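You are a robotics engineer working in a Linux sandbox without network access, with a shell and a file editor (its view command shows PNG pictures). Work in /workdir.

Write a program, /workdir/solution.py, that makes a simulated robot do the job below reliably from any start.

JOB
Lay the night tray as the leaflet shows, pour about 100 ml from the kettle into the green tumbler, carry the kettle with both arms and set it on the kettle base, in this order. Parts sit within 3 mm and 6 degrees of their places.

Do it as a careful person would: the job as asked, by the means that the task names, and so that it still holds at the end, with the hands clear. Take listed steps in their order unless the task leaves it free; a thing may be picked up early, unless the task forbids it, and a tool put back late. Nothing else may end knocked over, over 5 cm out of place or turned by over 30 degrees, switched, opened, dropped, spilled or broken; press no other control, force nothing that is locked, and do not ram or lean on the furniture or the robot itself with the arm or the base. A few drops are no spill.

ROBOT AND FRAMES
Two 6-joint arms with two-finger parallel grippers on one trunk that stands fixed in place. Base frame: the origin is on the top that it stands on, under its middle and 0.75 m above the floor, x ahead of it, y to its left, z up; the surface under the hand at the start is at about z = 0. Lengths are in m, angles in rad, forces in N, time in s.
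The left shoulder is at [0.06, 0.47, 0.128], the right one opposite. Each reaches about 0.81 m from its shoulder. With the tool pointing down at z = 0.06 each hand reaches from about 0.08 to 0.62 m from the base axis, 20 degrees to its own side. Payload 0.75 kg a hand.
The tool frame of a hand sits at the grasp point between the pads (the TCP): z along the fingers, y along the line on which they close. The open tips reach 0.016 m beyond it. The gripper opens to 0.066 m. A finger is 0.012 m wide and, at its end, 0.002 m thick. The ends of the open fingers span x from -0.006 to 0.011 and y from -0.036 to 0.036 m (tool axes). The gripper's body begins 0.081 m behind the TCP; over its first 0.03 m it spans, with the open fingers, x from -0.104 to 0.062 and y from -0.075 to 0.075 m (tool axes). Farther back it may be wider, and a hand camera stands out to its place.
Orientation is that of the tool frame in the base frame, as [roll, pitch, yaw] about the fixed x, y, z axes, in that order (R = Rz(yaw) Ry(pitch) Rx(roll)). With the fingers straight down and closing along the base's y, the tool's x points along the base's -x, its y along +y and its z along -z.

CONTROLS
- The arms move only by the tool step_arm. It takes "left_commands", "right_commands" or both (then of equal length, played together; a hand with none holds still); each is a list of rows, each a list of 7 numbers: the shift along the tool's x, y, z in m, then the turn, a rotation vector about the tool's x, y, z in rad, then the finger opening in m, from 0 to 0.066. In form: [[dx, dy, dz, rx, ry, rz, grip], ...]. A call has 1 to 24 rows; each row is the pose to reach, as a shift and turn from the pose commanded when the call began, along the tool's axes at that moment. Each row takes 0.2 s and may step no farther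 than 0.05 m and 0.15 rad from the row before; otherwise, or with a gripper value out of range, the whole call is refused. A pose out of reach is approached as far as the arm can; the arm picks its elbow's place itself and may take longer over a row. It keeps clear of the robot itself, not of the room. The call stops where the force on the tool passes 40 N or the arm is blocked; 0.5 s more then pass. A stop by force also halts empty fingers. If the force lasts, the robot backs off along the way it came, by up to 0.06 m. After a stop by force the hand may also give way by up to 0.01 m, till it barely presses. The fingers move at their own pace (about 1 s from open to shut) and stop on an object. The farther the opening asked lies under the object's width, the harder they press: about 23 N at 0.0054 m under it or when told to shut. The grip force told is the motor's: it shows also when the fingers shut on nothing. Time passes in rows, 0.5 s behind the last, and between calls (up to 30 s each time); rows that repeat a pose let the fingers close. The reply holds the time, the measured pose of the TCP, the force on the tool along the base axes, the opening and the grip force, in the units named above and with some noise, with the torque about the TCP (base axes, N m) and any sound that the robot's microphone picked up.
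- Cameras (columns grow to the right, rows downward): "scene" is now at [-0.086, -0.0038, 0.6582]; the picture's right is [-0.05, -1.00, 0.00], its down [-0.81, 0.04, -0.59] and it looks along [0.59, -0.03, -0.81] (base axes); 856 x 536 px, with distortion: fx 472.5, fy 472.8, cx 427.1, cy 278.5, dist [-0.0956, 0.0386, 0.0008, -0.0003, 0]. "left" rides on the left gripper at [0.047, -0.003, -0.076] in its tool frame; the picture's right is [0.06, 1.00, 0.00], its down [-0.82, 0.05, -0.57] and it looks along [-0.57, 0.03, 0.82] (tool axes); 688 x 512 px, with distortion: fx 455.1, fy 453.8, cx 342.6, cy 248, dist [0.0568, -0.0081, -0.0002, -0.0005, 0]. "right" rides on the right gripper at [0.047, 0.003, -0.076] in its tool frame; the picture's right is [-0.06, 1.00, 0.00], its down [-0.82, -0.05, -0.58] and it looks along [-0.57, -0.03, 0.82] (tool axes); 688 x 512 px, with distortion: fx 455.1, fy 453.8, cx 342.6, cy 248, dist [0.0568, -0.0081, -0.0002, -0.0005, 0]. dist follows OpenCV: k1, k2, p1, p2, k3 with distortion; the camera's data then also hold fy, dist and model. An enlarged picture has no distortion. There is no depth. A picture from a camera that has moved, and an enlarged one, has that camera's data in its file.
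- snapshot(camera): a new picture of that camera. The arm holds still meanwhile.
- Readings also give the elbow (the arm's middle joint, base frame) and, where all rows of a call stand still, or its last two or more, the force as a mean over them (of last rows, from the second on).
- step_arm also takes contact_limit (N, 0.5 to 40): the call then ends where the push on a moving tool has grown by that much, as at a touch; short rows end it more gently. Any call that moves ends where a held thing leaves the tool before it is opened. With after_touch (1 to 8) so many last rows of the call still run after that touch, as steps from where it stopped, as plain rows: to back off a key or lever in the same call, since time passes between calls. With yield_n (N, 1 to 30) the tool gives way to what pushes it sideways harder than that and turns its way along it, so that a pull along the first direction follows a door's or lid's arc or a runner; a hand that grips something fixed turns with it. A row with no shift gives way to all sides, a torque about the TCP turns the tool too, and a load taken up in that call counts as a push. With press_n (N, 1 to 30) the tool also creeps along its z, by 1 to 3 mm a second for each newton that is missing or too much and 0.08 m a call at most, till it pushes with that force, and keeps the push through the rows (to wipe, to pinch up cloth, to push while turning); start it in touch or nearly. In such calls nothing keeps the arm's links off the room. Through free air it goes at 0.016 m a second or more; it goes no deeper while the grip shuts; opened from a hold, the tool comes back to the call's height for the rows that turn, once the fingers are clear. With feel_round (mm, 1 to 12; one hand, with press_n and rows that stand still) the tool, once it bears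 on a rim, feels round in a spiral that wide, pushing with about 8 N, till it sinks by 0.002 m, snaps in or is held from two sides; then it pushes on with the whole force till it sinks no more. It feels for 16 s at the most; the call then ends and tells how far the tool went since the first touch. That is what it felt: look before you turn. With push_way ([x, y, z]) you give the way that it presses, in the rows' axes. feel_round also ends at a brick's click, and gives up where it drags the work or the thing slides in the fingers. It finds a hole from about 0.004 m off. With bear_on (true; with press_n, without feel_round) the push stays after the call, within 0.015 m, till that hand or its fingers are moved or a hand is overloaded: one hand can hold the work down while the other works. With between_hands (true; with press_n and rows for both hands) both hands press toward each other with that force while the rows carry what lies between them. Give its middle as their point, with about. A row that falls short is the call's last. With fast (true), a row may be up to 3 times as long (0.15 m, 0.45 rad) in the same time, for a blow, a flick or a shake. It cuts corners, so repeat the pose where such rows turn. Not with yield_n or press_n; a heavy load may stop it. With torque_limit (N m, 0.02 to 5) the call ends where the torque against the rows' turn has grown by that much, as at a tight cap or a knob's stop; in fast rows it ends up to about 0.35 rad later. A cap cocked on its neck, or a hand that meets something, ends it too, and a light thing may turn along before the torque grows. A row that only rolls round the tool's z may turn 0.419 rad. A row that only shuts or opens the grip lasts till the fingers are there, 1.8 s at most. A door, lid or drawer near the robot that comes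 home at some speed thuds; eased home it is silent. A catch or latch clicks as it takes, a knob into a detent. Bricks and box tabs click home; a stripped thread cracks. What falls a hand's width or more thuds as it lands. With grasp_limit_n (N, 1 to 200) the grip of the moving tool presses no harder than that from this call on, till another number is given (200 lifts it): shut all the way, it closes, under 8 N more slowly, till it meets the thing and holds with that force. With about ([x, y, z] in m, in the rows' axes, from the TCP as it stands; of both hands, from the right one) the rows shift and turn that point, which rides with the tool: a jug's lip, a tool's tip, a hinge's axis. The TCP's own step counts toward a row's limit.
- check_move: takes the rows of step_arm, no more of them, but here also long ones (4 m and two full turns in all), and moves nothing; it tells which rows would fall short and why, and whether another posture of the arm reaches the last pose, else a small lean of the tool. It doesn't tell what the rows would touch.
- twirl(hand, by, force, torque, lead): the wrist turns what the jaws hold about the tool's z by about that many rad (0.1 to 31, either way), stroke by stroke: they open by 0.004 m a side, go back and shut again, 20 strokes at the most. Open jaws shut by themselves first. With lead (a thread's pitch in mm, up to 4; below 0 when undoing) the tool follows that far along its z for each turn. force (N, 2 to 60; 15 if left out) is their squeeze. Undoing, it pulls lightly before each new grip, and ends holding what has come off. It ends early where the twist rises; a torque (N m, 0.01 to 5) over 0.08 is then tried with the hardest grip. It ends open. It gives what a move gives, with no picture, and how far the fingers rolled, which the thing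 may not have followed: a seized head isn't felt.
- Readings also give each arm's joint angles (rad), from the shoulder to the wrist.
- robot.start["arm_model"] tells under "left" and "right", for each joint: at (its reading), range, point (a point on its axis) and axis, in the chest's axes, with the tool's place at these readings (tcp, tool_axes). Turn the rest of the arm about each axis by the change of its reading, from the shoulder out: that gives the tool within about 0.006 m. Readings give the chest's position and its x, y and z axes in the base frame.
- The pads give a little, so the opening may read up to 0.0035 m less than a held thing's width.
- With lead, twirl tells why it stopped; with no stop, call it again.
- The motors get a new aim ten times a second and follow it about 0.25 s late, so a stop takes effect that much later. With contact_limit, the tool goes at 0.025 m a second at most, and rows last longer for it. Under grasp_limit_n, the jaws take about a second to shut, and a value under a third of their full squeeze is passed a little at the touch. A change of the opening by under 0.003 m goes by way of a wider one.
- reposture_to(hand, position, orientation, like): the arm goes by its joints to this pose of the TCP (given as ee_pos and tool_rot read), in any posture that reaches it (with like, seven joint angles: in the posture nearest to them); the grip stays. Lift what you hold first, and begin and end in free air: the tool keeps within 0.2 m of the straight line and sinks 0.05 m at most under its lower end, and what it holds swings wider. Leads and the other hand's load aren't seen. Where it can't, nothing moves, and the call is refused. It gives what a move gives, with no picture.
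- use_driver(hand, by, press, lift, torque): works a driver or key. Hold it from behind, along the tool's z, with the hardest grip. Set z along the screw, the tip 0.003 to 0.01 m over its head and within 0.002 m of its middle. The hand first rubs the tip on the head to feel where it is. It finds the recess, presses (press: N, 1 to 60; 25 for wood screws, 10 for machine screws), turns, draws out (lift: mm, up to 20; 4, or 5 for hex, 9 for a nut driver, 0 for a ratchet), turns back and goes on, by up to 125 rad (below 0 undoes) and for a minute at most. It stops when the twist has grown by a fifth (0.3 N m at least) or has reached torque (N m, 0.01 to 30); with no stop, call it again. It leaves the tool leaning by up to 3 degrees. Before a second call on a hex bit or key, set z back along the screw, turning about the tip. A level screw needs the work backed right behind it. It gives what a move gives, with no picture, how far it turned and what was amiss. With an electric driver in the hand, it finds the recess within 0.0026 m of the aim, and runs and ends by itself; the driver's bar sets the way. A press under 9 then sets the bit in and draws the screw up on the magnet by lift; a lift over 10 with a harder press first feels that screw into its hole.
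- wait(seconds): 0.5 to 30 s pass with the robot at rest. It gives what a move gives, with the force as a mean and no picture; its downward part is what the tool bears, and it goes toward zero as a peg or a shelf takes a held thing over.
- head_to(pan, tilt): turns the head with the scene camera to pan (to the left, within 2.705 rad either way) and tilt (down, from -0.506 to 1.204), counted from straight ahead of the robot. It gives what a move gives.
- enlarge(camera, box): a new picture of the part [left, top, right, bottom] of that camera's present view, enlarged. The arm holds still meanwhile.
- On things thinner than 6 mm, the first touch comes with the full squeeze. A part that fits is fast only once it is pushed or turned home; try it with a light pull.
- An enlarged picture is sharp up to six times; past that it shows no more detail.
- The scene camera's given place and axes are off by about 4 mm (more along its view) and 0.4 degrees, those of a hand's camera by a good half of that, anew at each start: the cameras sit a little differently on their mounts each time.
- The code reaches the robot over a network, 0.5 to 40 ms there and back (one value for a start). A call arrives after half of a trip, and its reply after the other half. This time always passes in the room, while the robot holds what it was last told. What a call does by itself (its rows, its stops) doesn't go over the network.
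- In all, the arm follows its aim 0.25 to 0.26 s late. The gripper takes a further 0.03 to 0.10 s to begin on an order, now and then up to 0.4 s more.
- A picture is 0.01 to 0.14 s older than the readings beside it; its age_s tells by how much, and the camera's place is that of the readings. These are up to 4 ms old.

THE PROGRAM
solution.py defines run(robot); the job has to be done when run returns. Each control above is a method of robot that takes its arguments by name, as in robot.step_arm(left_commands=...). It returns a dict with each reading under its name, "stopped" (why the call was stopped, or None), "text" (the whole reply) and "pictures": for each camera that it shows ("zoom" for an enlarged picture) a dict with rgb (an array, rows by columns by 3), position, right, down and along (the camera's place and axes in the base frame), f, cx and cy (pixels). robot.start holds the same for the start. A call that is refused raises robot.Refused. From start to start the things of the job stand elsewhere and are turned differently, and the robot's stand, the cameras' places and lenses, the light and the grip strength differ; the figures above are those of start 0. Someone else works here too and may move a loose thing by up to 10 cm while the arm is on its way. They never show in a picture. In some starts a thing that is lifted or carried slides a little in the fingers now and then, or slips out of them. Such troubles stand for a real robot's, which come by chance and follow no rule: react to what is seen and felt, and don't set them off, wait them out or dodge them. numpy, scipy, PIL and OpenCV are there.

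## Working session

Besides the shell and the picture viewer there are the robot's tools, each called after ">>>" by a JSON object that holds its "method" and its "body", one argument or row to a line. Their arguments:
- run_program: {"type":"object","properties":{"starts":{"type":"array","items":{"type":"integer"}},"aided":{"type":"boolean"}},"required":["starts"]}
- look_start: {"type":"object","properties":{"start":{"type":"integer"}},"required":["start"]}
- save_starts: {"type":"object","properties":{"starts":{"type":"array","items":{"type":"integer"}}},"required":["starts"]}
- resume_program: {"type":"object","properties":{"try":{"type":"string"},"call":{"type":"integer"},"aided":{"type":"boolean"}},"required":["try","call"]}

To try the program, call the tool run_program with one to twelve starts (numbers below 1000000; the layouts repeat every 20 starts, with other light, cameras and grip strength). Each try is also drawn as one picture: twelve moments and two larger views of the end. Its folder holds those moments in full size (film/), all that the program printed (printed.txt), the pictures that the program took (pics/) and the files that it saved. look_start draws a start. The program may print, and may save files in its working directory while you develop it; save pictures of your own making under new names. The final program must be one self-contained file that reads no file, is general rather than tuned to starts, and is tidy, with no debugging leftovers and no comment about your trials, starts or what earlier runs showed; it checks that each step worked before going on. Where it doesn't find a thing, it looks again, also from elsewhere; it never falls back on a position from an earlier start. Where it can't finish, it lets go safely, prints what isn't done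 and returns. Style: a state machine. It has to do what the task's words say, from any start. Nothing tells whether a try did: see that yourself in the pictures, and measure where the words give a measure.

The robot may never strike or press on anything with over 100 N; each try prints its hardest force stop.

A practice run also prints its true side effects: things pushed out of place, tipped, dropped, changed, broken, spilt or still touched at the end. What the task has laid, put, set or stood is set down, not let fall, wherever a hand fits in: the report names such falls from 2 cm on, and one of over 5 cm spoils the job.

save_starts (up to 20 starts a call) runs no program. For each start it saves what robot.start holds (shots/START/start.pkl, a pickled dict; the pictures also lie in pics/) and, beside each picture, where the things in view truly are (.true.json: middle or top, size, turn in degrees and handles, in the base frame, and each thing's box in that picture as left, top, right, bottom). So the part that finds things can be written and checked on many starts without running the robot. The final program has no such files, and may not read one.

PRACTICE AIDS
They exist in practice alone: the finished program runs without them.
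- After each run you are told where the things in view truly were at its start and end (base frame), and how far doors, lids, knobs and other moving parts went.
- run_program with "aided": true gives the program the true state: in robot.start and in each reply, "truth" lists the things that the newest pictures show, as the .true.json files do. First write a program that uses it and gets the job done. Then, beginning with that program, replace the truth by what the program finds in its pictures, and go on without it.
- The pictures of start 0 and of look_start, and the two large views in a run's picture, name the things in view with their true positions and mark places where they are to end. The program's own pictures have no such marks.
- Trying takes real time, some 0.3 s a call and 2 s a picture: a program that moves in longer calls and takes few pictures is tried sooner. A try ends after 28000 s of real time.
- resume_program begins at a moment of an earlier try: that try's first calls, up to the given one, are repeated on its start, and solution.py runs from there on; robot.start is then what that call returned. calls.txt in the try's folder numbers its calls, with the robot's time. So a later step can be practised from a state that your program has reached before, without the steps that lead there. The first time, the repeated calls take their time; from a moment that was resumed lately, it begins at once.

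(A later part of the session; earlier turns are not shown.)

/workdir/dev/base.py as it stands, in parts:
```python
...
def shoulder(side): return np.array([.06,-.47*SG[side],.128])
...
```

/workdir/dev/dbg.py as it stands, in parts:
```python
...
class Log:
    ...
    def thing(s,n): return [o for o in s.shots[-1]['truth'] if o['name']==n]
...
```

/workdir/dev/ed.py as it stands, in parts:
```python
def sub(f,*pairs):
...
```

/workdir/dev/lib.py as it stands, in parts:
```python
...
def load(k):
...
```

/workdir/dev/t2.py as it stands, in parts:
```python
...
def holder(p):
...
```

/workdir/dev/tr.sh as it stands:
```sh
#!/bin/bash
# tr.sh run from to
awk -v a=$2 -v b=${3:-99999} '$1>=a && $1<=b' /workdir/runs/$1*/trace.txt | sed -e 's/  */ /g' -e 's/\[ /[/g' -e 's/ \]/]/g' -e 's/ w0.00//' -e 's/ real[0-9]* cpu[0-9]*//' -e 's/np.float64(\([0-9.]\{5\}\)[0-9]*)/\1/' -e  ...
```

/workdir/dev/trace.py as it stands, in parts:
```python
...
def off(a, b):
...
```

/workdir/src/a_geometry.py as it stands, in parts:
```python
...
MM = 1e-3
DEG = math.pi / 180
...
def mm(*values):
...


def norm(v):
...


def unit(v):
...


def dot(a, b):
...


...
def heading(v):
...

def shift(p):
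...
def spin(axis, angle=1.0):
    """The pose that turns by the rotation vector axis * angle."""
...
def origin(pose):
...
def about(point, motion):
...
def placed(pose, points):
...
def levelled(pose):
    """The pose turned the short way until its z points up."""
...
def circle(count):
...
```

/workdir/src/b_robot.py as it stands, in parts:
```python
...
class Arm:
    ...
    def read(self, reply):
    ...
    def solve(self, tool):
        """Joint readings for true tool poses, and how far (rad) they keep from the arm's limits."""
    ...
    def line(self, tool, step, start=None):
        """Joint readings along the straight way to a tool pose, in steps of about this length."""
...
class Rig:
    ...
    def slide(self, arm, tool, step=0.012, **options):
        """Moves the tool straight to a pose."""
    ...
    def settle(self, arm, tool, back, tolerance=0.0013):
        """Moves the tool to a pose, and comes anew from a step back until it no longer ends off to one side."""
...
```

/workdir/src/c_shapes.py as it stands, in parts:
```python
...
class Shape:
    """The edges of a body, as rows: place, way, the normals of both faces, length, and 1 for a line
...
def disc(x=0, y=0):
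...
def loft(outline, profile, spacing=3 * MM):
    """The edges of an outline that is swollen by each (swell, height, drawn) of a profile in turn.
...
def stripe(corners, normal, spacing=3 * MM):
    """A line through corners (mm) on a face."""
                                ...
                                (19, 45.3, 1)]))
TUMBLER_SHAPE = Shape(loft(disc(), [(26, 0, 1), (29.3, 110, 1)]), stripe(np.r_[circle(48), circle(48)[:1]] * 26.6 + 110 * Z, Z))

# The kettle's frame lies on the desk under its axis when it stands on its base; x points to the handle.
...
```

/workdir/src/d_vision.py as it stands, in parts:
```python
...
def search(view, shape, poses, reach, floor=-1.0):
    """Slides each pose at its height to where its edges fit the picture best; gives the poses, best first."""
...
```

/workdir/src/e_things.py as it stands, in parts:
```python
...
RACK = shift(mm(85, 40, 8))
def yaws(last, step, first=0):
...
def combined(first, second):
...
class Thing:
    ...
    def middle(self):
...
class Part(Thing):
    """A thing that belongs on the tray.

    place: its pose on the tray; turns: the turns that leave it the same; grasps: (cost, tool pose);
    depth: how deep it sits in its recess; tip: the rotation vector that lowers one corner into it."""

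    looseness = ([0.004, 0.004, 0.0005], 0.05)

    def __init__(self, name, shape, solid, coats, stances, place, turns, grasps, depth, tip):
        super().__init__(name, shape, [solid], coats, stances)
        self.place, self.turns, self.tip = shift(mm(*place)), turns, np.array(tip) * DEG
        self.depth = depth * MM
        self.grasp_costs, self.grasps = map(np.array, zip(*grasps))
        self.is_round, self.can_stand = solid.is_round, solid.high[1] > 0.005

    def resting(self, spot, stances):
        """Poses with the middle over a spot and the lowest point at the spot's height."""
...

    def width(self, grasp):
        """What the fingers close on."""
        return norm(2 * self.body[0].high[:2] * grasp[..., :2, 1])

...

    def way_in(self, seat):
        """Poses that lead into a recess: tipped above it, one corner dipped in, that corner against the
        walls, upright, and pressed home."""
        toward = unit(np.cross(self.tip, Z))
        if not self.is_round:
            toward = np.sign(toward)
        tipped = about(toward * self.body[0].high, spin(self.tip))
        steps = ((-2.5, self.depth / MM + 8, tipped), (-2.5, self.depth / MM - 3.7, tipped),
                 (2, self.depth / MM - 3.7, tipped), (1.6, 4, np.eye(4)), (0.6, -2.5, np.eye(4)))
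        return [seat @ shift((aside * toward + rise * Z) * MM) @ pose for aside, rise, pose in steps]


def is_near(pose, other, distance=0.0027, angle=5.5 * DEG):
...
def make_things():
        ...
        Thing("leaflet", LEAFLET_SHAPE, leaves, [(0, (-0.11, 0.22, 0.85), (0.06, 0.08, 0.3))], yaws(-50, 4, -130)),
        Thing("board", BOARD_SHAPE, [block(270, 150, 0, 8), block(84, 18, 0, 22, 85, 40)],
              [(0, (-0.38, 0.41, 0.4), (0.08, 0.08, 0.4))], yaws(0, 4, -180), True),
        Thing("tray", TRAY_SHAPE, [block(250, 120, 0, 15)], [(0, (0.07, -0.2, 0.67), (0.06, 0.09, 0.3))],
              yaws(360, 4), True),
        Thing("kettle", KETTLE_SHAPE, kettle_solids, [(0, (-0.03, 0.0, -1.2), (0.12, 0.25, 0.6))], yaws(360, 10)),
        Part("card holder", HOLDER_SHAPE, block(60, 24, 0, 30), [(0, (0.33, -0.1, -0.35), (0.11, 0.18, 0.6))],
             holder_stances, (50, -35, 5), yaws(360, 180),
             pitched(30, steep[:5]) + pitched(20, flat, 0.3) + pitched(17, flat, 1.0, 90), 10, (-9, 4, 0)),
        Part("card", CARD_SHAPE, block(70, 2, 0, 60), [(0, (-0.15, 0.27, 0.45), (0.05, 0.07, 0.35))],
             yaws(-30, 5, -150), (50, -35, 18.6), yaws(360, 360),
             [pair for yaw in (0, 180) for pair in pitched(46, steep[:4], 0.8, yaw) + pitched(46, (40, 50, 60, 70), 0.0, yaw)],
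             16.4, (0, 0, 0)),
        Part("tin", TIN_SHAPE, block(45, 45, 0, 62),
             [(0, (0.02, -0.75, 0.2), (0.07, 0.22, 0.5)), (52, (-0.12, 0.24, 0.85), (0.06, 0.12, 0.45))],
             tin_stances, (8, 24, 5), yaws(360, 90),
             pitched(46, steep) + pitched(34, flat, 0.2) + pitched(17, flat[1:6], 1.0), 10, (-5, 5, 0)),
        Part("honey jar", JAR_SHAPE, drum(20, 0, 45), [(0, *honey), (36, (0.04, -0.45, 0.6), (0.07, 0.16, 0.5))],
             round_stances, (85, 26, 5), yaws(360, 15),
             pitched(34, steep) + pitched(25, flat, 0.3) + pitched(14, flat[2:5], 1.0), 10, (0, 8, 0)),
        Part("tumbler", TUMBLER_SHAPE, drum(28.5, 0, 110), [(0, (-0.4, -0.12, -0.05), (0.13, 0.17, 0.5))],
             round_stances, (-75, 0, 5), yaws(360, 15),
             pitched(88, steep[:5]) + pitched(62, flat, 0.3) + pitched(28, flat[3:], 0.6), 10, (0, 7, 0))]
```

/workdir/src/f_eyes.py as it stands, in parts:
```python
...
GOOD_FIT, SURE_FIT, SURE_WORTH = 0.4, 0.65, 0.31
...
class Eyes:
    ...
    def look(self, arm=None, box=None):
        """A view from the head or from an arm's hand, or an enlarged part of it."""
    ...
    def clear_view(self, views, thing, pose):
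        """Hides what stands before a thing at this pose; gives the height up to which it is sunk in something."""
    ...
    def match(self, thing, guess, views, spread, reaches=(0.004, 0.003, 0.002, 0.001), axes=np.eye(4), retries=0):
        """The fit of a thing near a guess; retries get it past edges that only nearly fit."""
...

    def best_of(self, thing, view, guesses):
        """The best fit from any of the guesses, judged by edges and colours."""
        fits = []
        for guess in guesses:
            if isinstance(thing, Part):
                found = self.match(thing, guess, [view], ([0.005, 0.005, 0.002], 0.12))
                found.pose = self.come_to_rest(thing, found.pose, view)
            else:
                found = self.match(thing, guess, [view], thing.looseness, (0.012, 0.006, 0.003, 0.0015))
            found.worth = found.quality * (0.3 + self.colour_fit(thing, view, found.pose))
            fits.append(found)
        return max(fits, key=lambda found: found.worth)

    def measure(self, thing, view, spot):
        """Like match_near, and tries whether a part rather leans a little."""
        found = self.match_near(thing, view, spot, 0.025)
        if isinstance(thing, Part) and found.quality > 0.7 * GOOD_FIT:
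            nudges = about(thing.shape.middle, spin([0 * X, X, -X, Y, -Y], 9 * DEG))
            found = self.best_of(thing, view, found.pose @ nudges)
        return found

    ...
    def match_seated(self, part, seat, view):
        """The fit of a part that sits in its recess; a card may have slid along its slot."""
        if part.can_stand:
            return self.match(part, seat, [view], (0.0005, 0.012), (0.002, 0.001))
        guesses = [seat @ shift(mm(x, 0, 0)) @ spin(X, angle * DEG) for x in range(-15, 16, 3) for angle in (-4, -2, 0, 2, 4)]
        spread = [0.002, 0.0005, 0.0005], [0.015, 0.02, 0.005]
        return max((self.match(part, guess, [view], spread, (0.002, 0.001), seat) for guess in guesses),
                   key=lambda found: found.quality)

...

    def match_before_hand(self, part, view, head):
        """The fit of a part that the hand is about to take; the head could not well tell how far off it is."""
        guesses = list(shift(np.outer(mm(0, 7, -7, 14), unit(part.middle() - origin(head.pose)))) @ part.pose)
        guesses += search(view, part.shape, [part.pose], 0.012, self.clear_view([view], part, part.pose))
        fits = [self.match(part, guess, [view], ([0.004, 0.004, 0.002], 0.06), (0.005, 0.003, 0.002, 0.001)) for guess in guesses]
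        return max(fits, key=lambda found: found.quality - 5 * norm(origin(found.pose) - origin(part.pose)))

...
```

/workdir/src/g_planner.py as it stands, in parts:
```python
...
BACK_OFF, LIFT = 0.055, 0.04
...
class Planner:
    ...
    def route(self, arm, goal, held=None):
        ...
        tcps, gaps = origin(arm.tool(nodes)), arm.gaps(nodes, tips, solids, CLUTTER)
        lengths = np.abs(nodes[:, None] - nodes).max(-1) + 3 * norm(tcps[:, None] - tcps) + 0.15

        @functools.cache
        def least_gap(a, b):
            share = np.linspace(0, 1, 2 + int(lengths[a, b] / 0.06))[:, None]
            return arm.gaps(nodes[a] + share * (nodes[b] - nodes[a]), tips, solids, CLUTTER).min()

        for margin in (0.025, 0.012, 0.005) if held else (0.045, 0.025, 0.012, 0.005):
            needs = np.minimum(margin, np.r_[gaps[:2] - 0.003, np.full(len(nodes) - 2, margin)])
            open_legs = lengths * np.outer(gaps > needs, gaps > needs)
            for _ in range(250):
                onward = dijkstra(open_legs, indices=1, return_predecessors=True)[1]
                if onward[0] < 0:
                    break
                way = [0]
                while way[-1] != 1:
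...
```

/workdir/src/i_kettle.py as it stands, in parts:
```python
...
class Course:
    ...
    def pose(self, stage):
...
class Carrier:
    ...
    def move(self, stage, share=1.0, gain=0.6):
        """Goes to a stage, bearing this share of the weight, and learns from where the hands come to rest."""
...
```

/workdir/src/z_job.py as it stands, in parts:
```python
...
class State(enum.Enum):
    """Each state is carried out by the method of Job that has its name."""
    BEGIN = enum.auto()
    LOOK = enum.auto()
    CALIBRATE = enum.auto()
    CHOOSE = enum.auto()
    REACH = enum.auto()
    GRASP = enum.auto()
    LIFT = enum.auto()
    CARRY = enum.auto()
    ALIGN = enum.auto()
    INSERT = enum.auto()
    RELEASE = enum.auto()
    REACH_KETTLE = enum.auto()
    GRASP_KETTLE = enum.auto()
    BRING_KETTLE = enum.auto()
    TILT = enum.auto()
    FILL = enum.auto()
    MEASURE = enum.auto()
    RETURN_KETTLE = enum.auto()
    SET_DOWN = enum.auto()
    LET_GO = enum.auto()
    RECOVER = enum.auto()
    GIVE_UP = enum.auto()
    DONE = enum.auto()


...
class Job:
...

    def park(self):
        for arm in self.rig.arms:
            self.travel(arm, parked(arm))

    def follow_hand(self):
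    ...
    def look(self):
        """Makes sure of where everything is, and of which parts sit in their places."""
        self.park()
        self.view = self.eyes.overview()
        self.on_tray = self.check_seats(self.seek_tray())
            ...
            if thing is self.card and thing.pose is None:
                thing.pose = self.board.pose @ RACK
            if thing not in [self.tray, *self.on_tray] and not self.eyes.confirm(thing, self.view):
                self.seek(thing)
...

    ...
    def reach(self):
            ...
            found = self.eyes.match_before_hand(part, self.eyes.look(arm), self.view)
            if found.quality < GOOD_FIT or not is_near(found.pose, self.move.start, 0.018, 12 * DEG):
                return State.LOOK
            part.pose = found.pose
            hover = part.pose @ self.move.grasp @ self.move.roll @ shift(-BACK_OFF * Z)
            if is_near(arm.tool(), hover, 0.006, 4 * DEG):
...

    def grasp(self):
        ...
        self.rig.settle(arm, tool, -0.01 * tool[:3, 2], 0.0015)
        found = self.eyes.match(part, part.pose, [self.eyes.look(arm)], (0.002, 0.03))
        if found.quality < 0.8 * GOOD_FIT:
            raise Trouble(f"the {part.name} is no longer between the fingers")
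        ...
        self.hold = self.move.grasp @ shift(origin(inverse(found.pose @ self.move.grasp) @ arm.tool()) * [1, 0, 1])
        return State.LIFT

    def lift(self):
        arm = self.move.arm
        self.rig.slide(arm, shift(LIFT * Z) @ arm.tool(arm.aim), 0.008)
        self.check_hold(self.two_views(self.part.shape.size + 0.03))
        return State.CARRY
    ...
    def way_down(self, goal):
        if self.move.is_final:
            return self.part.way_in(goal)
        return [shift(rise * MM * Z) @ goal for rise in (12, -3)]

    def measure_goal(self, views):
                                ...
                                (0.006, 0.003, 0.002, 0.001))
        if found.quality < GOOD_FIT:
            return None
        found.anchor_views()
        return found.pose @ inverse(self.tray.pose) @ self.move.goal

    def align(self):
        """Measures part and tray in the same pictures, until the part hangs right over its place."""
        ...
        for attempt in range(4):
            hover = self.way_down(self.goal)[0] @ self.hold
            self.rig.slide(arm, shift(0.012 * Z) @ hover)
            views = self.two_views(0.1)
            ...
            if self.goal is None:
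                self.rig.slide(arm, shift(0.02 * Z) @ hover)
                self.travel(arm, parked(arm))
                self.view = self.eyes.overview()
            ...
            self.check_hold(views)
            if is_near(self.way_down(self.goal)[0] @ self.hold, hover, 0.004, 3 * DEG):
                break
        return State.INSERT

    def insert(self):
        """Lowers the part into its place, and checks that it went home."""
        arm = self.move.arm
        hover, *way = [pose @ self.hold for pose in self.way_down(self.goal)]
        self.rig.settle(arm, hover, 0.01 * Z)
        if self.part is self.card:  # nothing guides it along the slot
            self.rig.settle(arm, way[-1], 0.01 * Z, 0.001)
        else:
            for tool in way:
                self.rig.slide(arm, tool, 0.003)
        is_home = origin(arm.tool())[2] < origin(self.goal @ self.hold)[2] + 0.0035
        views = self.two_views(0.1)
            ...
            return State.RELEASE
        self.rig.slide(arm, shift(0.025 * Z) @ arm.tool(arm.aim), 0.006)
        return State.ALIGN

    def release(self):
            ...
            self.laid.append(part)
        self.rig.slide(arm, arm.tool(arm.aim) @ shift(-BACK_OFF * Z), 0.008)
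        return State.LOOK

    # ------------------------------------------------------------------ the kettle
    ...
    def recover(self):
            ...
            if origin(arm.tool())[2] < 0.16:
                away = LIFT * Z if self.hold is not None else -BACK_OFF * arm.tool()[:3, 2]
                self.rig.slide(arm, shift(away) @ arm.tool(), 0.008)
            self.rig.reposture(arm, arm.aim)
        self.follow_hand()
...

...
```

View /workdir/v/a.png

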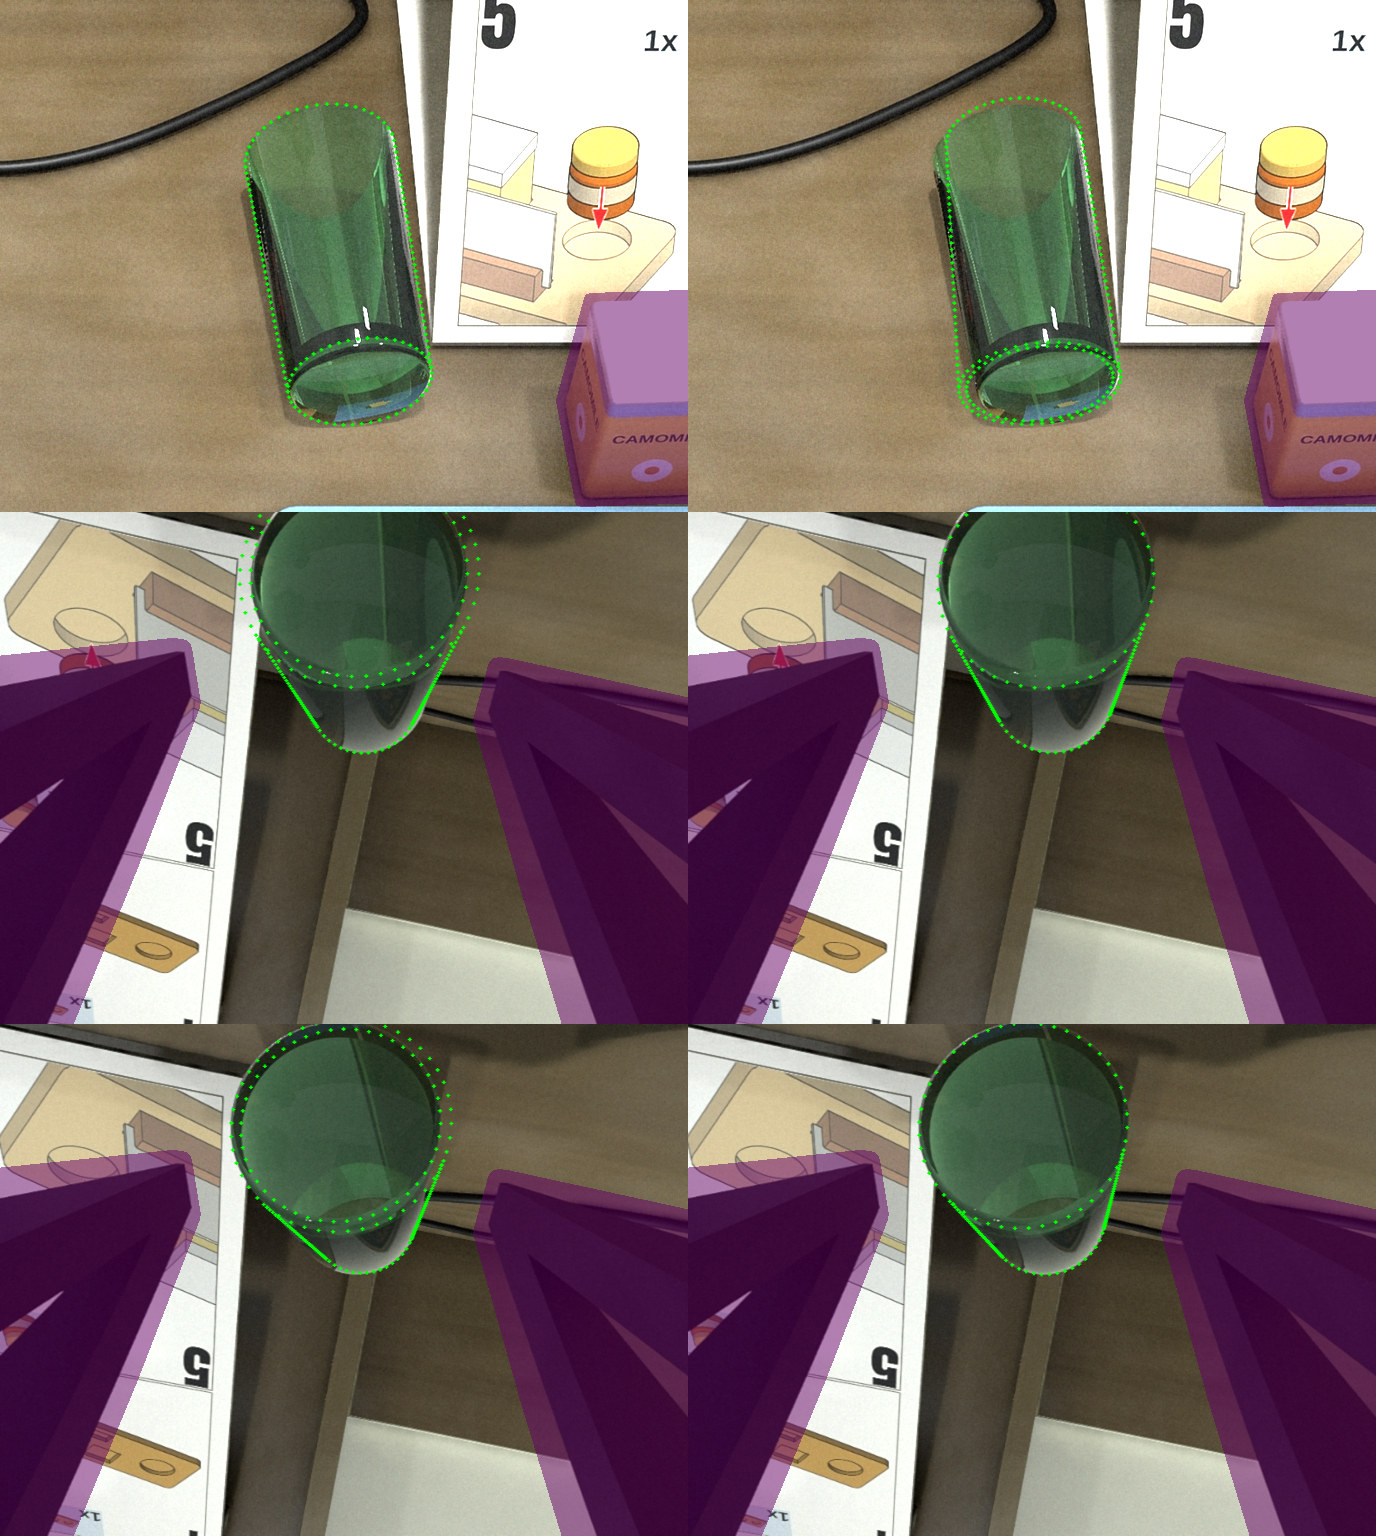

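```bash
cd /workdir; python - <<'E'
import sys;sys.path.insert(0,'dev')
from ed import sub
sub('c_shapes.py','''TUMBLER_SHAPE = Shape(loft(disc(), [(26, 0, 1), (29.3, 110, 1)]), stripe(np.r_[circle(48), circle(48)[:1]] * 26.6 + 110 * Z, Z))
''','''TUMBLER_SHAPE = Shape(loft(disc(), [(26, 0, 1), (29.3, 110, 1)]),  # the short normal shows the inner rim from above only
                      stripe(np.r_[circle(48), circle(48)[:1]] * 26.6 + 110 * Z, 0.25 * Z))
''')
sub('f_eyes.py','''    def best_of(self, thing, view, guesses):''','''    def best_of(self, thing, view, guesses, retries=0):''',
'''                found = self.match(thing, guess, [view], ([0.005, 0.005, 0.002], 0.12))
''','''                found = self.match(thing, guess, [view], ([0.005, 0.005, 0.002], 0.12), retries=retries)
''',
'''        """Like match_near, and tries whether a part rather leans a little."""''','''        """Like match_near, and tries whether a part rather leans a little, or lies the other way round."""''',
'''            nudges = about(thing.shape.middle, spin([0 * X, X, -X, Y, -Y], 9 * DEG))
            found = self.best_of(thing, view, found.pose @ nudges)
''','''            nudges = about(thing.shape.middle, spin([0 * X, X, -X, Y, -Y], 9 * DEG))
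            found = self.best_of(thing, view, combined(thing.either_way(found.pose), nudges), 6)
''',
'''        spread = [0.002, 0.0005, 0.0005], [0.015, 0.02, 0.005]
''','''        spread = [0.002, 0.0007, 0.0003], [0.015, 0.005, 0.005]
''')
s=open('src/f_eyes.py').read();a=s.index('    def match_before_hand')
s=s[:a]+'''    def match_resting(self, part, guess, view, play, retries=12):
        """The fit of a part in a hand's picture. A card is seen edge on: only its height tells how far off it is."""
        spread = ([play, play, 0.5 * play], 0.06) if part.can_stand else ([play, play, 1e-5], [0.05, 1e-4, 0.04])
        return self.match(part, guess, [view], spread, axes=spin(Z, heading(guess[:3, 0])), retries=retries)

    def match_before_hand(self, part, view, head):
        """The fit of a part that the hand is about to take; the head could not well tell how far off it is."""
        poses = part.either_way(part.pose) if len(part.tints) == 1 else [part.pose]
        sight = unit(part.middle() - origin(head.pose)) * [1, 1, part.can_stand]
        guesses = [*combined(shift(np.outer(mm(0, 7, -7), sight)), poses),
                   *search(view, part.shape, poses, 0.012, self.clear_view([view], part, part.pose))]
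        return max((self.match_resting(part, guess, view, 0.004) for guess in guesses), key=lambda found:
                   found.quality - 5 * norm(placed(found.pose, part.shape.middle) - part.middle()))

    def match_held(self, part, arm, views):
        """The fit of a part between the fingers, where it may have slid down or swung."""
        tool = axes = arm.tool()
        spread, swings = ([0.004, 0.001, 0.004], [0.015, 0.08, 0.015]), (0, -8, 8, -17, 17, -28, 28, -42, 42)
        if not part.can_stand:  # the fingers hide a card from the head, and the hand sees only how far it has sunk
            views, axes, spread, swings = views[:1], part.pose, ([1e-5, 0.0005, 0.003], [0.005, 1e-4, 0.005]), (0,)
        found = self.match(part, part.pose, views, spread, axes=axes, retries=8)
        if found.quality < SURE_FIT + 0.05:
            guesses = [shift(mm(0, 0, -drop)) @ about(origin(tool), spin(tool[:3, 1], angle * DEG)) @ part.pose
                       for angle in swings for drop in (0, 5, 10, 15, 21, -5)]
            guesses.sort(key=lambda guess: -self.match(part, guess, views, spread, (0.004,), axes).quality)
            other = max((self.match(part, guess, views, spread, axes=axes, retries=4) for guess in guesses[:6]),
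                        key=lambda other: other.quality)
            if other.quality > found.quality + 0.06 and other.seen > 0.7 * found.seen:
                found = other
        return found
'''
open('src/f_eyes.py','w').write(s)
sub('e_things.py','''    def width(self, grasp):''','''    def either_way(self, pose):
        """The pose, and for a part that lies on its side also the one with its ends changed over."""
        is_lying = abs(pose[2, 2]) < 0.6
        return about(placed(pose, self.shape.middle), yaws(360, 180 if is_lying else 360)) @ pose

    def width(self, grasp):''',
'''    def way_in(self, seat):
        """Poses that lead into a recess: tipped above it, one corner dipped in, that corner against the
        walls, upright, and pressed home."""
        toward = unit(np.cross(self.tip, Z))
        if not self.is_round:
            toward = np.sign(toward)
        tipped = about(toward * self.body[0].high, spin(self.tip))
        steps = ((-2.5, self.depth / MM + 8, tipped), (-2.5, self.depth / MM - 3.7, tipped),
                 (2, self.depth / MM - 3.7, tipped), (1.6, 4, np.eye(4)), (0.6, -2.5, np.eye(4)))
        return [seat @ shift((aside * toward + rise * Z) * MM) @ pose for aside, rise, pose in steps]
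''','''    def ways_in(self, seat):
        """For each corner, poses that lead into a recess: tipped above it, that corner dipped in, then against
        the walls, upright, and pressed home."""
        ways = []
        for tip in self.tip * [(1, 1, 0), (-1, -1, 0), (1, -1, 0), (-1, 1, 0)]:
            toward = unit(np.cross(tip, Z)) if self.is_round else np.sign(np.cross(tip, Z))
            tipped, upright = about(toward * self.body[0].high, spin(tip)), np.eye(4)
            steps = (-2.5, 18, tipped), (-2.5, 6.3, tipped), (2, 6.3, tipped), (1.6, 4, upright), (0.6, -2.5, upright)
            ways.append([seat @ shift((aside * toward + rise * Z) * MM) @ pose for aside, rise, pose in steps])
        return np.array(ways)
''',
'''    depth: how deep it sits in its recess; tip: the rotation vector that lowers one corner into it."""''','''    tip: the rotation vector that lowers one corner into its recess."""''',
'''turns, grasps, depth, tip):''','''turns, grasps, tip):''','''        self.depth = depth * MM
''','',
'''flat, 1.0, 90), 10, (-9, 4, 0))''','''flat, 1.0, 90), (-9, 4, 0))''',
'''             16.4, (0, 0, 0)),''','''             (0, 0, 0)),''',
'''flat[1:6], 1.0), 10, (-5, 5, 0))''','''flat[1:6], 1.0), (-5, 5, 0))''',
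'''flat[2:5], 1.0), 10, (0, 8, 0))''','''flat[2:5], 1.0), (0, 8, 0))''',
'''flat[3:], 0.6), 10, (0, 7, 0))''','''flat[3:], 0.6), (0, 7, 0))''',
'''        self.is_round, self.can_stand = solid.is_round, solid.high[1] > 0.005
''','''        self.is_round, self.can_stand = solid.is_round, solid.high[1] > 0.005
        self.looseness = ([0.004, 0.004, 0.0005], 0.05) if self.can_stand else ([0.004, 0.004, 1e-5], 0.02)
''','''    looseness = ([0.004, 0.004, 0.0005], 0.05)

''','')
sub('g_planner.py','''        for margin in (0.025, 0.012, 0.005) if held else (0.045, 0.025, 0.012, 0.005):''','''        for margin in (0.045, 0.025, 0.012, 0.005):''')
sub('z_job.py','''    INSERT = enum.auto()
''','''    INSERT = enum.auto()
    SLOT = enum.auto()
    NUDGE = enum.auto()
''',
'''    def park(self):''','''    def withdraw(self, arm, away):
        """Slides the hand away; at the edge of its reach, also toward its shoulder."""
        inward = unit((origin(arm.shoulder) - origin(arm.tool())) * [1, 1, 0])
        tools = shift(away + np.outer(mm(0, 10, 20, 40), inward)) @ arm.tool(arm.aim)
        self.rig.slide(arm, tools[(arm.solve(tools)[1] > -0.05).argmax()], 0.008)
        self.follow_hand()

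    def park(self):''',
'''                thing.pose = self.board.pose @ RACK
''','''                thing.pose = levelled(shift(-self.board.pose[2, 3] * Z) @ self.board.pose) @ RACK
''',
'''            if found.quality < GOOD_FIT or not is_near(found.pose, self.move.start, 0.018, 12 * DEG):
                return State.LOOK
            part.pose = found.pose
''','''            if found.quality < GOOD_FIT:
                return State.LOOK
            part.pose = found.pose
            if not is_near(found.pose, self.move.start, 0.018, 12 * DEG):
                return State.LOOK
''',
'''        found = self.eyes.match(part, part.pose, [self.eyes.look(arm)], (0.002, 0.03))
''','''        found = self.eyes.match_resting(part, part.pose, self.eyes.look(arm), 0.002)
''',
'''        return State.LIFT

    def lift(self):
        arm = self.move.arm
        self.rig.slide(arm, shift(LIFT * Z) @ arm.tool(arm.aim), 0.008)
''','''        return State.NUDGE if part is self.card and part in self.on_tray else State.LIFT

    def lift(self):
        self.withdraw(self.move.arm, LIFT * Z)
''',
'''        if self.move.is_final:
            return self.part.way_in(goal)
        return [shift(rise * MM * Z) @ goal for rise in (12, -3)]
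''','''        """Tool poses that lead from above a part's goal down to it, by the way that the arm reaches best."""
        if not self.move.is_final or self.part is self.card:
            return shift(np.outer(mm(24 if self.move.is_final else 12, -3), Z)) @ goal @ self.hold
        ways = self.part.ways_in(goal) @ self.hold
        rooms = self.move.arm.solve(shift(0.012 * Z) @ ways[:, 0])[1]
        return ways[np.minimum(rooms, 0.15).argmax()]
''',
'''            hover = self.way_down(self.goal)[0] @ self.hold
''','''            hover = self.way_down(self.goal)[0]
''',
'''                self.rig.slide(arm, shift(0.02 * Z) @ hover)
''','''                self.withdraw(arm, 0.01 * Z)
''',
'''            if is_near(self.way_down(self.goal)[0] @ self.hold, hover, 0.004, 3 * DEG):
                break
        return State.INSERT
''','''            if is_near(self.way_down(self.goal)[0], hover, 0.004, 3 * DEG):
                break
        return State.SLOT if self.part is self.card else State.INSERT
''',
'''        hover, *way = [pose @ self.hold for pose in self.way_down(self.goal)]
        self.rig.settle(arm, hover, 0.01 * Z)
        if self.part is self.card:  # nothing guides it along the slot
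            self.rig.settle(arm, way[-1], 0.01 * Z, 0.001)
        else:
            for tool in way:
                self.rig.slide(arm, tool, 0.003)
''','''        hover, *way = self.way_down(self.goal)
        self.rig.settle(arm, hover, 0.01 * Z)
        for tool in way:
            self.rig.slide(arm, tool, 0.003)
''',
'''        self.rig.slide(arm, shift(0.025 * Z) @ arm.tool(arm.aim), 0.006)
        return State.ALIGN
''','''        self.withdraw(arm, 0.025 * Z)
        return State.ALIGN

    def slot(self):
        """Lowers the card to the floor of its slot, and checks that it has not stopped on top of the holder."""
        arm = self.move.arm
        hover, home = self.way_down(self.goal)
        self.rig.settle(arm, hover, 0.01 * Z)
        self.rig.settle(arm, home, 0.012 * Z, 0.001)
        if arm.tool()[2, 3] < home[2, 3] + 0.013:
            return State.RELEASE
        self.withdraw(arm, 0.03 * Z)
        return State.ALIGN

    def nudge(self):
        """Moves the card along its slot by as much as the head saw it to be off."""
        arm, along = self.move.arm, self.move.goal[:3, 0]
        tool = shift(along * dot(along, origin(self.move.goal) - origin(self.move.start))) @ arm.tool()
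        self.rig.slide(arm, shift(0.008 * Z) @ tool, 0.003)
        self.rig.settle(arm, tool, 0.008 * Z, 0.0007)
        return State.RELEASE
''',
'''        self.rig.slide(arm, arm.tool(arm.aim) @ shift(-BACK_OFF * Z), 0.008)
        return State.LOOK
''','''        self.withdraw(arm, -BACK_OFF * arm.tool()[:3, 2])
        return State.LOOK
''',
'''                away = LIFT * Z if self.hold is not None else -BACK_OFF * arm.tool()[:3, 2]
                self.rig.slide(arm, shift(away) @ arm.tool(), 0.008)
''','''                self.withdraw(arm, LIFT * Z if self.hold is not None else -BACK_OFF * arm.tool()[:3, 2])
''')
E
cat src/i_kettle.py src/j_water.py
```

```text
# ---------------------------------------------------------------------------------- carrying the kettle

KETTLE_MIDDLE, KETTLE_WEIGHT, RIM = mm(3, 0, 80), 10.5, mm(0, 0, 110)
KETTLE_POINTS = np.vstack([circle(24) * np.interp(z, *np.array(KETTLE_WALL).T[1::-1]) * MM + z * MM * Z
                           for z in np.linspace(15, 189, 10)] + [SPOUT, mm(-66, 0, 162), mm(0, 0, 15), mm(122, 0, 60)])
# Places on the handle, and the way that it runs there. The left hand takes the top, the right one the lower part.
HANDLE_PLACES = {"left": [(mm(68, 0, 188), X)],
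                 "right": [(mm(118, 0, 100), unit(mm(-12, 0, -99))), (mm(113, 0, 80), unit(mm(-33, 0, -94)))]}
# For each hand: swings about the handle and pitches (degrees), and the share of the tilt that its pads let pass.
GRIP_CHOICES = {"left": (range(-10, 11, 10), range(-50, 11, 10), np.arange(0, 0.7, 0.15)),
                "right": (range(-40, 41, 10), range(-50, 11, 10), np.arange(0.15, 1.0, 0.15))}
MOST_TORQUE = 16.0  # that a shoulder can still lift
STRIDES = mm(14, 16, 28, 50, 40, 50)  # how far each joint goes in a row

# A stage of the course is the kettle's tilt in degrees; the stages below 0 lift it straight off its base.
ON_BASE, LIFTED, READY, LAST_POUR = -10, 0, 40, 84
STAGES = np.r_[2 * ON_BASE, LIFTED:LAST_POUR + 1:4]


class Course:
    """The kettle's way from its base until it pours into a tumbler, as low as the things on the desk allow."""

    def __init__(self, rest, rim, turn, solids):
        self.turn = turn
        share = np.clip(STAGES / READY, 0, 1)
        share -= 0.1 * np.sin(2 * math.pi * share)
        facing = spin(Z, turn * share) @ turning(rest)
        poses = facing @ spin(Y, -np.maximum(STAGES, 0) * DEG)
        poured = shift(rim + 0.008 * facing[:, :3, 0]) @ poses @ shift(-SPOUT)
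        start, ready = placed(rest, KETTLE_MIDDLE), placed(poured[STAGES == READY][0], KETTLE_MIDDLE)
        carried = shift(start + share[:, None] * (ready - start) * [1, 1, 0]) @ poses @ shift(-KETTLE_MIDDLE)
        poses = np.where(STAGES[:, None, None] < READY, carried, poured)
        rises = np.arange(0.022, 0.2, 0.004)
        points = placed(shift(rises[:, None, None] * Z) @ poses, KETTLE_POINTS)
        is_free = (clearance(points, solids, most=0.03) > 0.02) & (points[..., 2].min(-1) > 0.03)
        heights = poses[:, 2, 3] + np.where(is_free, 0, rises[:, None]).max(0) + 0.004
        heights = np.maximum(heights, poses[:, 2, 3] + rises[0])
        middles = heights + turned(poses, KETTLE_MIDDLE)[:, 2]
        is_carried = STAGES <= READY
        eased = (middles[is_carried] - 0.005 * np.abs(STAGES[:, None] - STAGES[is_carried])).max(1)
        poses[2:, 2, 3] = (heights + np.maximum(eased - middles, 0))[2:]
        poses[:2] = shift([-0.025 * Z, 0.025 * Z]) @ rest
        self.knots = poses @ shift(KETTLE_MIDDLE)

    def pose(self, stage):
        place = np.asarray(np.interp(stage, STAGES, np.arange(len(STAGES))))
        k = np.minimum(place.astype(int), len(STAGES) - 2)
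        way = untwist(inverse(self.knots[k]) @ self.knots[k + 1])
        return self.knots[k] @ twist((place - k)[..., None] * way) @ shift(-KETTLE_MIDDLE)


def pivoted(grip, pivot, stage):
    """A hand's pose on the kettle. The pads let the handle pivot, so the hand need not tilt all the way."""
    return grip @ spin(Y, pivot * np.maximum(stage, 0) * DEG)


def hand_loads(kettle, upper, lower):
    """What the kettle puts on two points of its handle."""
    span, weight = turned(kettle, lower - upper), -KETTLE_WEIGHT * Z
    moment = np.cross(turned(kettle, KETTLE_MIDDLE - upper), weight)
    on_lower = (np.cross(moment, span) + 0.5 * dot(weight, span)[..., None] * span) / dot(span, span)[..., None]
    return weight - on_lower, on_lower


def handle_grips(side, kettle):
    """The grips that a hand can have without touching more than the handle: poses, pivots and costs."""
    rows = []
    for (point, along), swing, pitch, pivot, flip in itertools.product(HANDLE_PLACES[side], *GRIP_CHOICES[side], (0, 1)):
        across = turned(spin(along, swing * DEG), Y)
        pose = frame(point, np.cross(across, along), across) @ spin(Y, pitch * DEG) @ spin(Z, math.pi * flip)
        rows.append((pose, -pivot if flip else pivot, 0.8 * pivot + (swing / 35) ** 2 + 10 * point[2]))
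    poses, pivots, costs = map(np.array, zip(*rows))
    held = pivoted(poses, pivots, np.array([[0], [READY], [LAST_POUR]]))
    is_clear = ((clearance(placed(held, finger_points(0.045)), kettle.body[:-2]) > -0.003)
                & (clearance(placed(held, HAND_POINTS), kettle.body) > 0.008)).all(0)
    return poses[is_clear], pivots[is_clear], costs[is_clear]


def best_grips(arm, grips, course, load, solids, sight):
    """The few grips with which an arm follows a course best, as (cost, pose, pivot, tool poses)."""
    poses, pivots, costs = grips
    stages = np.r_[ON_BASE, ON_BASE, STAGES[2::2]]
    tools = course.pose(stages) @ pivoted(poses[:, None], pivots[:, None], stages)
    tools[:, 0] = tools[:, 0] @ shift(-0.045 * Z)
    q, room = arm.solve(tools)
    room = np.minimum(room.min(1), 0.8 - np.abs(np.diff(q, axis=1)).max((1, 2)))
    chosen = np.flatnonzero(room > 0)
    torques = arm.torques(q[chosen], load(course.pose(stages)))[..., 1]
    spare = MOST_TORQUE - torques[:, stages > READY].max(1)
    costs = costs[chosen] + 0.06 / (room[chosen] + 0.03) + 5 * np.exp(-1.2 * spare) + 0.5 * torques[:, 1]
    found = []
    for cost, k in sorted(zip(costs[spare > 0], chosen[spare > 0]))[:40]:
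        gap = arm.gaps(q[k], finger_points(OPEN), solids).min()
        if gap > 0.008 and arm.gaps(q[k, stages > 60], finger_points(OPEN), [sight]).min() > 0:
            found.append((cost + 0.015 / gap, poses[k], pivots[k], tools[k]))
    return sorted(found, key=lambda grip: grip[0])[:8]


def plan_pour(rig, kettle, tumbler, solids, eye):
    """The best course and pair of grips that leave the head a view of the water."""
    rim, water = placed(tumbler.pose, RIM), placed(tumbler.pose, RIM / 2)
    sight = drum(12, 30, 400).at(frame(water, eye - water, Y))
    grips, plans = [handle_grips(arm.side, kettle) for arm in rig.arms], []
    upper, lower = HANDLE_PLACES["left"][0][0], HANDLE_PLACES["right"][-1][0]
    for turn in np.arange(-30, 61, 10) * DEG:
        course = Course(kettle.pose, rim, turn, solids)
        view = clearance(placed(course.pose(np.arange(64, LAST_POUR, 6)), KETTLE_POINTS), [sight], most=0.02).min()
        if view < 0 or clearance(placed(course.pose(np.arange(2, LAST_POUR, 2)), KETTLE_POINTS), solids).min() < 0.012:
            continue
        lefts, rights = (best_grips(arm, grips[k], course, lambda poses: hand_loads(poses, upper, lower)[k], solids, sight)
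                         for k, arm in enumerate(rig.arms))
        for left, right in itertools.product(lefts, rights):
            apart = clearance(placed(inverse(left[3]) @ right[3], np.vstack([finger_points(OPEN), HAND_POINTS])), HAND_HULL)
            if apart.min() > 0.012:
                plans.append((left[0] + right[0] - 40 * view + 0.3 * abs(turn), course, left[1:3], right[1:3]))
    if not plans:
        raise Trouble("no way to pour with both hands")
    return min(plans, key=lambda plan: plan[0])[1:]


class Carrier:
    """Moves the kettle along its course with both hands, and keeps the soft arms from sagging under it."""

    def __init__(self, rig, course, *grips):
        self.rig, self.course = rig, course
        self.grips, self.pivots = map(np.array, zip(*grips))
        self.offsets = np.zeros((2, 3))
        self.stage = ON_BASE

    def tools(self, stage):
        return self.course.pose(stage) @ pivoted(self.grips, self.pivots, stage)

    def postures(self, stage):
        tools = shift(self.offsets) @ self.tools(stage)
        return np.array([arm.solve(tool)[0] for arm, tool in zip(self.rig.arms, tools)])

    def holds(self):
        return all(0.02 < arm.width < 0.05 for arm in self.rig.arms)

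    def move(self, stage, share=1.0, gain=0.6):
        """Goes to a stage, bearing this share of the weight, and learns from where the hands come to rest."""
        count = 1 + int((np.abs(self.postures(stage) - self.postures(self.stage)) / STRIDES).max())
        path = np.array([self.postures(step) for step in np.linspace(self.stage, stage, count + 1)[1:]])
        for arm, load in zip(self.rig.arms, hand_loads(self.course.pose(stage), *origin(self.grips))):
            arm.load = share * load
        self.stage = stage
        self.rig.play(dict(zip(self.rig.arms, np.swapaxes(path, 0, 1))))
        self.offsets = (self.offsets + gain * self.misses()).clip(-0.02, 0.02)

    def travel(self, stage):
        for step in np.linspace(self.stage, stage, 2 + int(abs(stage - self.stage) / 5))[1:]:
            self.move(step)

    def find_stage(self):
        """After a stop: takes the stage that is nearest to where the hands are."""
        hands = [origin(arm.tool()) for arm in self.rig.arms]
        self.stage = min(range(ON_BASE, LAST_POUR), key=lambda stage: norm(origin(self.tools(stage)) - hands).sum())

    def misses(self):
        """How far each hand is from its place, without the part that only stretches the handle."""
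        wanted = origin(self.tools(self.stage))
        misses = wanted - [origin(arm.tool()) for arm in self.rig.arms]
        along = unit(wanted[1] - wanted[0])
        return misses - np.outer([-0.5, 0.5], along * ((misses[1] - misses[0]) @ along))

    def felt(self):
        """The kettle's pose as the hands tell it."""
        wanted = origin(self.tools(self.stage))
        hands = wanted - self.misses()
        swing = np.cross(unit(wanted[1] - wanted[0]), unit(hands[1] - hands[0]))
        return shift(hands.mean(0)) @ spin(swing) @ shift(-wanted.mean(0)) @ self.course.pose(self.stage)

# ---------------------------------------------------------------------------------- the water

WANTED_ML, LEAST_ML = 100, 88
FLOOR, BORE = 0.009, ([0, 0.11], [0.0232, 0.0266])  # inside the tumbler: its floor, and radius by height
LEVELS = np.arange(-45, 95) * MM  # the first water shows at the near side of the floor, as if it were lower
NO_WATER = LEVELS[0]


def millilitres(level):
    return max(0.0, math.pi * np.interp((FLOOR + level) / 2, *BORE) ** 2 * (level - FLOOR) * 1e6)


class Gauge:
    """Reads the water's level from the head: water makes the green tumbler bluer, up to its surface's far edge."""

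    def __init__(self, eyes, overview, tumbler, kettle, level):
        self.eyes, self.overview, self.tumbler, self.kettle = eyes, overview, tumbler, kettle
        angles = heading(origin(tumbler.pose) - origin(overview.pose)) + np.linspace(-45, 45, 41) * DEG
        arc = np.stack([np.cos(angles), np.sin(angles), 0 * angles], -1)
        self.points = origin(tumbler.pose) + np.interp(LEVELS, *BORE)[:, None, None] * arc + LEVELS[:, None, None] * Z
        self.level_before, self.before = level, None

    def blueness(self):
        """A new picture's blueness on the far wall, as [level, place]; NaN where the wall is hidden."""
        view = self.eyes.zoom(self.overview, self.tumbler.middle(), 0.07)
        view.hide(placed(self.kettle.pose, KETTLE_POINTS))
        pixels = view.project(self.points)
        _, green, blue = np.moveaxis(np.log(view.sample(pixels, 2.0) + 4), -1, 0)
        return np.where(view.in_sight(pixels.reshape(-1, 2)).reshape(green.shape), blue - green, np.nan)

    @staticmethod
    def shows_flow(first, second):
        """Whether two pictures with the kettle at rest differ as only running water makes them."""
        change = np.abs(second - first)[np.isfinite(second - first)]
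        if change.size < 0.3 * first.size:
            raise Trouble("the tumbler is out of the head's sight")
        return (change > max(0.06, 14 * np.quantile(change, 0.25))).sum() > 15

    def level(self, blueness):
        wet = np.nan_to_num(np.clip((blueness - self.before) / 0.06, 0, 1) - 0.45).mean(1)
        above = LEVELS >= self.level_before
        return LEVELS[above][np.cumsum(wet[above]).argmax()]
```

```bash
cd /workdir; dev/tr.sh 015_start45 325 385 | grep -e level -e flow -e "^ *[0-9]* [A-Z]" -e carry | cut -c1-90; python - <<'E'
import numpy as np,glob,cv2
fs=sorted(glob.glob('/workdir/runs/015_start45/bl/*.npy'));N=[int(f[-8:-4]) for f in fs]
B={n:np.load(f).astype(float) for n,f in zip(N,fs)};print(N)
ref=B[333] if 333 in B else None
ims=[]
sel=[n for n in N if n>=330]
ref=B[[n for n in N if n<=333][-1]]
for n in sel:
    d=B[n]-ref;im=cv2.applyColorMap(np.clip(np.nan_to_num(d)*500+100,0,255).astype(np.uint8),cv2.COLORMAP_JET);im[np.isnan(d)]=0
    im=cv2.resize(im[::-1],None,fx=3,fy=4,interpolation=cv2.INTER_NEAREST);cv2.putText(im,str(n),(2,550),0,.7,(255,255,255),2)
    for z in range(-40,95,20):cv2.line(im,(0,(94-z)*4),(8,(94-z)*4),(255,255,255),2)
    ims.append(np.pad(im,((0,0),(0,5),(0,0))))
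cv2.imwrite('/workdir/v/a.png',np.hstack(ims))
E
```

```text
 326 level 11 3ml t466.7
 327 carry 76.1 felt75.3 t467.7 miss [0. -0. 1. -0. -0. 1.] off [-1. -0. 1. -0. -4. 5.] w 
 329 level 24 26ml t469.0
 331 level 27 32ml t470.4
 333 level 30 37ml t471.9
 335 level 33 43ml t473.3
 337 level 36 48ml t474.7
 339 level 35 47ml t476.1
 340 carry 76.7 felt76.0 t476.9 miss [1. 0. 0. -0. -0. 1.] off [-1. -0. 1. -1. -4. 6.] w [
 342 level 39 54ml t478.2
 344 level 41 58ml t479.6
 346 level 42 60ml t481.1
 347 carry 77.3 felt77.0 t481.9 miss [1. 0. -1. 1. -0. -1.] off [0. -0. 1. -0. -4. 5.] w [
 349 level 46 67ml t483.2
 351 level 50 75ml t484.6
 353 level 55 85ml t486.1
 355 level 59 92ml t487.5
 357 level 54 83ml t488.9
 358 carry 77.9 felt77.8 t489.7 miss [1. 0. -0. 0. -0. -1.] off [1. 0. 1. -0. -4. 5.] w [4
 360 level 56 87ml t491.0
 361 carry 78.5 felt78.4 t491.9 miss [0. -0. 0. -0. -1. -0.] off [1. 0. 1. -0. -5. 4.] w [
 363 level 60 94ml t493.2
 365 level 61 96ml t494.6
 366 carry 79.1 felt79.1 t495.6 miss [0. 0. 0. -0. -0. -1.] off [1. 0. 1. -0. -5. 4.] w [3
 368 level 82 139ml t496.9
 368 MEASURE tumbler clock497
 369 carry 73.2 felt72.7 t498.7 miss [0. -1. 0. -1. -1. 0.] off [1. -0. 1. -1. -5. 4.] w [
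 370 carry 73.2 felt72.6 t499.5 miss [0. -0. 0. -0. -0. 1.] off [2. -0. 1. -1. -5. 4.] w [
 372 level 66 106ml t502.0
 372 RETURN_KETTLE tumbler clock502
 373 carry 68.4 felt68.7 t503.6 miss [0. 1. 1. -0. 1. -1.] off [2. 1. 2. -1. -5. 3.] w [39
 374 carry 63.5 felt64.0 t505.2 miss [2. -0. 0. 1. -1. -2.] off [3. 0. 2. -0. -5. 2.] w [3
 375 carry 58.6 felt59.5 t506.7 miss [1. 0. 2. -0. 0. -1.] off [3. 1. 3. -0. -5. 2.] w [39
 376 carry 53.7 felt54.1 t508.3 miss [-2. 1. 1. -2. 1. -1.] off [2. 1. 3. -1. -4. 1.] w [3
 377 carry 48.8 felt49.9 t509.8 miss [-0. 0. 0. -1. 1. -3.] off [2. 1. 3. -2. -4. -1.] w [
 378 carry 43.9 felt44.0 t511.6 miss [0. 0. 1. -1. 0. -0.] off [2. 1. 4. -2. -3. -1.] w [3
 379 carry 39.1 felt39.8 t513.1 miss [2. 1. -0. 1. 2. -3.] off [3. 2. 4. -2. -2. -2.] w [3
 380 carry 34.2 felt34.5 t514.4 miss [2. 1. 1. 1. 2. -1.] off [4. 3. 4. -2. -1. -3.] w [39
 381 carry 29.3 felt29.1 t516.1 miss [1. 1. -0. 1. 1. -1.] off [5. 4. 4. -1. -0. -3.] w [3
 382 carry 24.4 felt24.0 t518.0 miss [-1. 0. -1. -1. 1. -1.] off [4. 4. 3. -2. -0. -4.] w 
 383 carry 19.5 felt19.7 t520.2 miss [-0. -1. 3. 0. 1. 3.] off [4. 4. 5. -1. 0. -3.] w [39
 384 carry 14.6 felt14.9 t522.5 miss [-1. -0. 0. -1. 1. -0.] off [3. 4. 5. -2. 1. -3.] w [
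 385 carry 9.8 felt9.9 t524.5 miss [-1. -0. 0. -0. 1. -0.] off [3. 3. 6. -2. 2. -3.] w [39
[262, 264, 266, 268, 270, 272, 274, 276, 278, 280, 282, 284, 286, 288, 290, 292, 294, 296, 298, 300, 302, 304, 306, 308, 310, 312, 314, 316, 318, 319, 322, 324, 326, 329, 331, 333, 335, 337, 339, 342, 344, 346, 349, 351, 353, 355, 357, 360, 363, 365, 368, 372]
```

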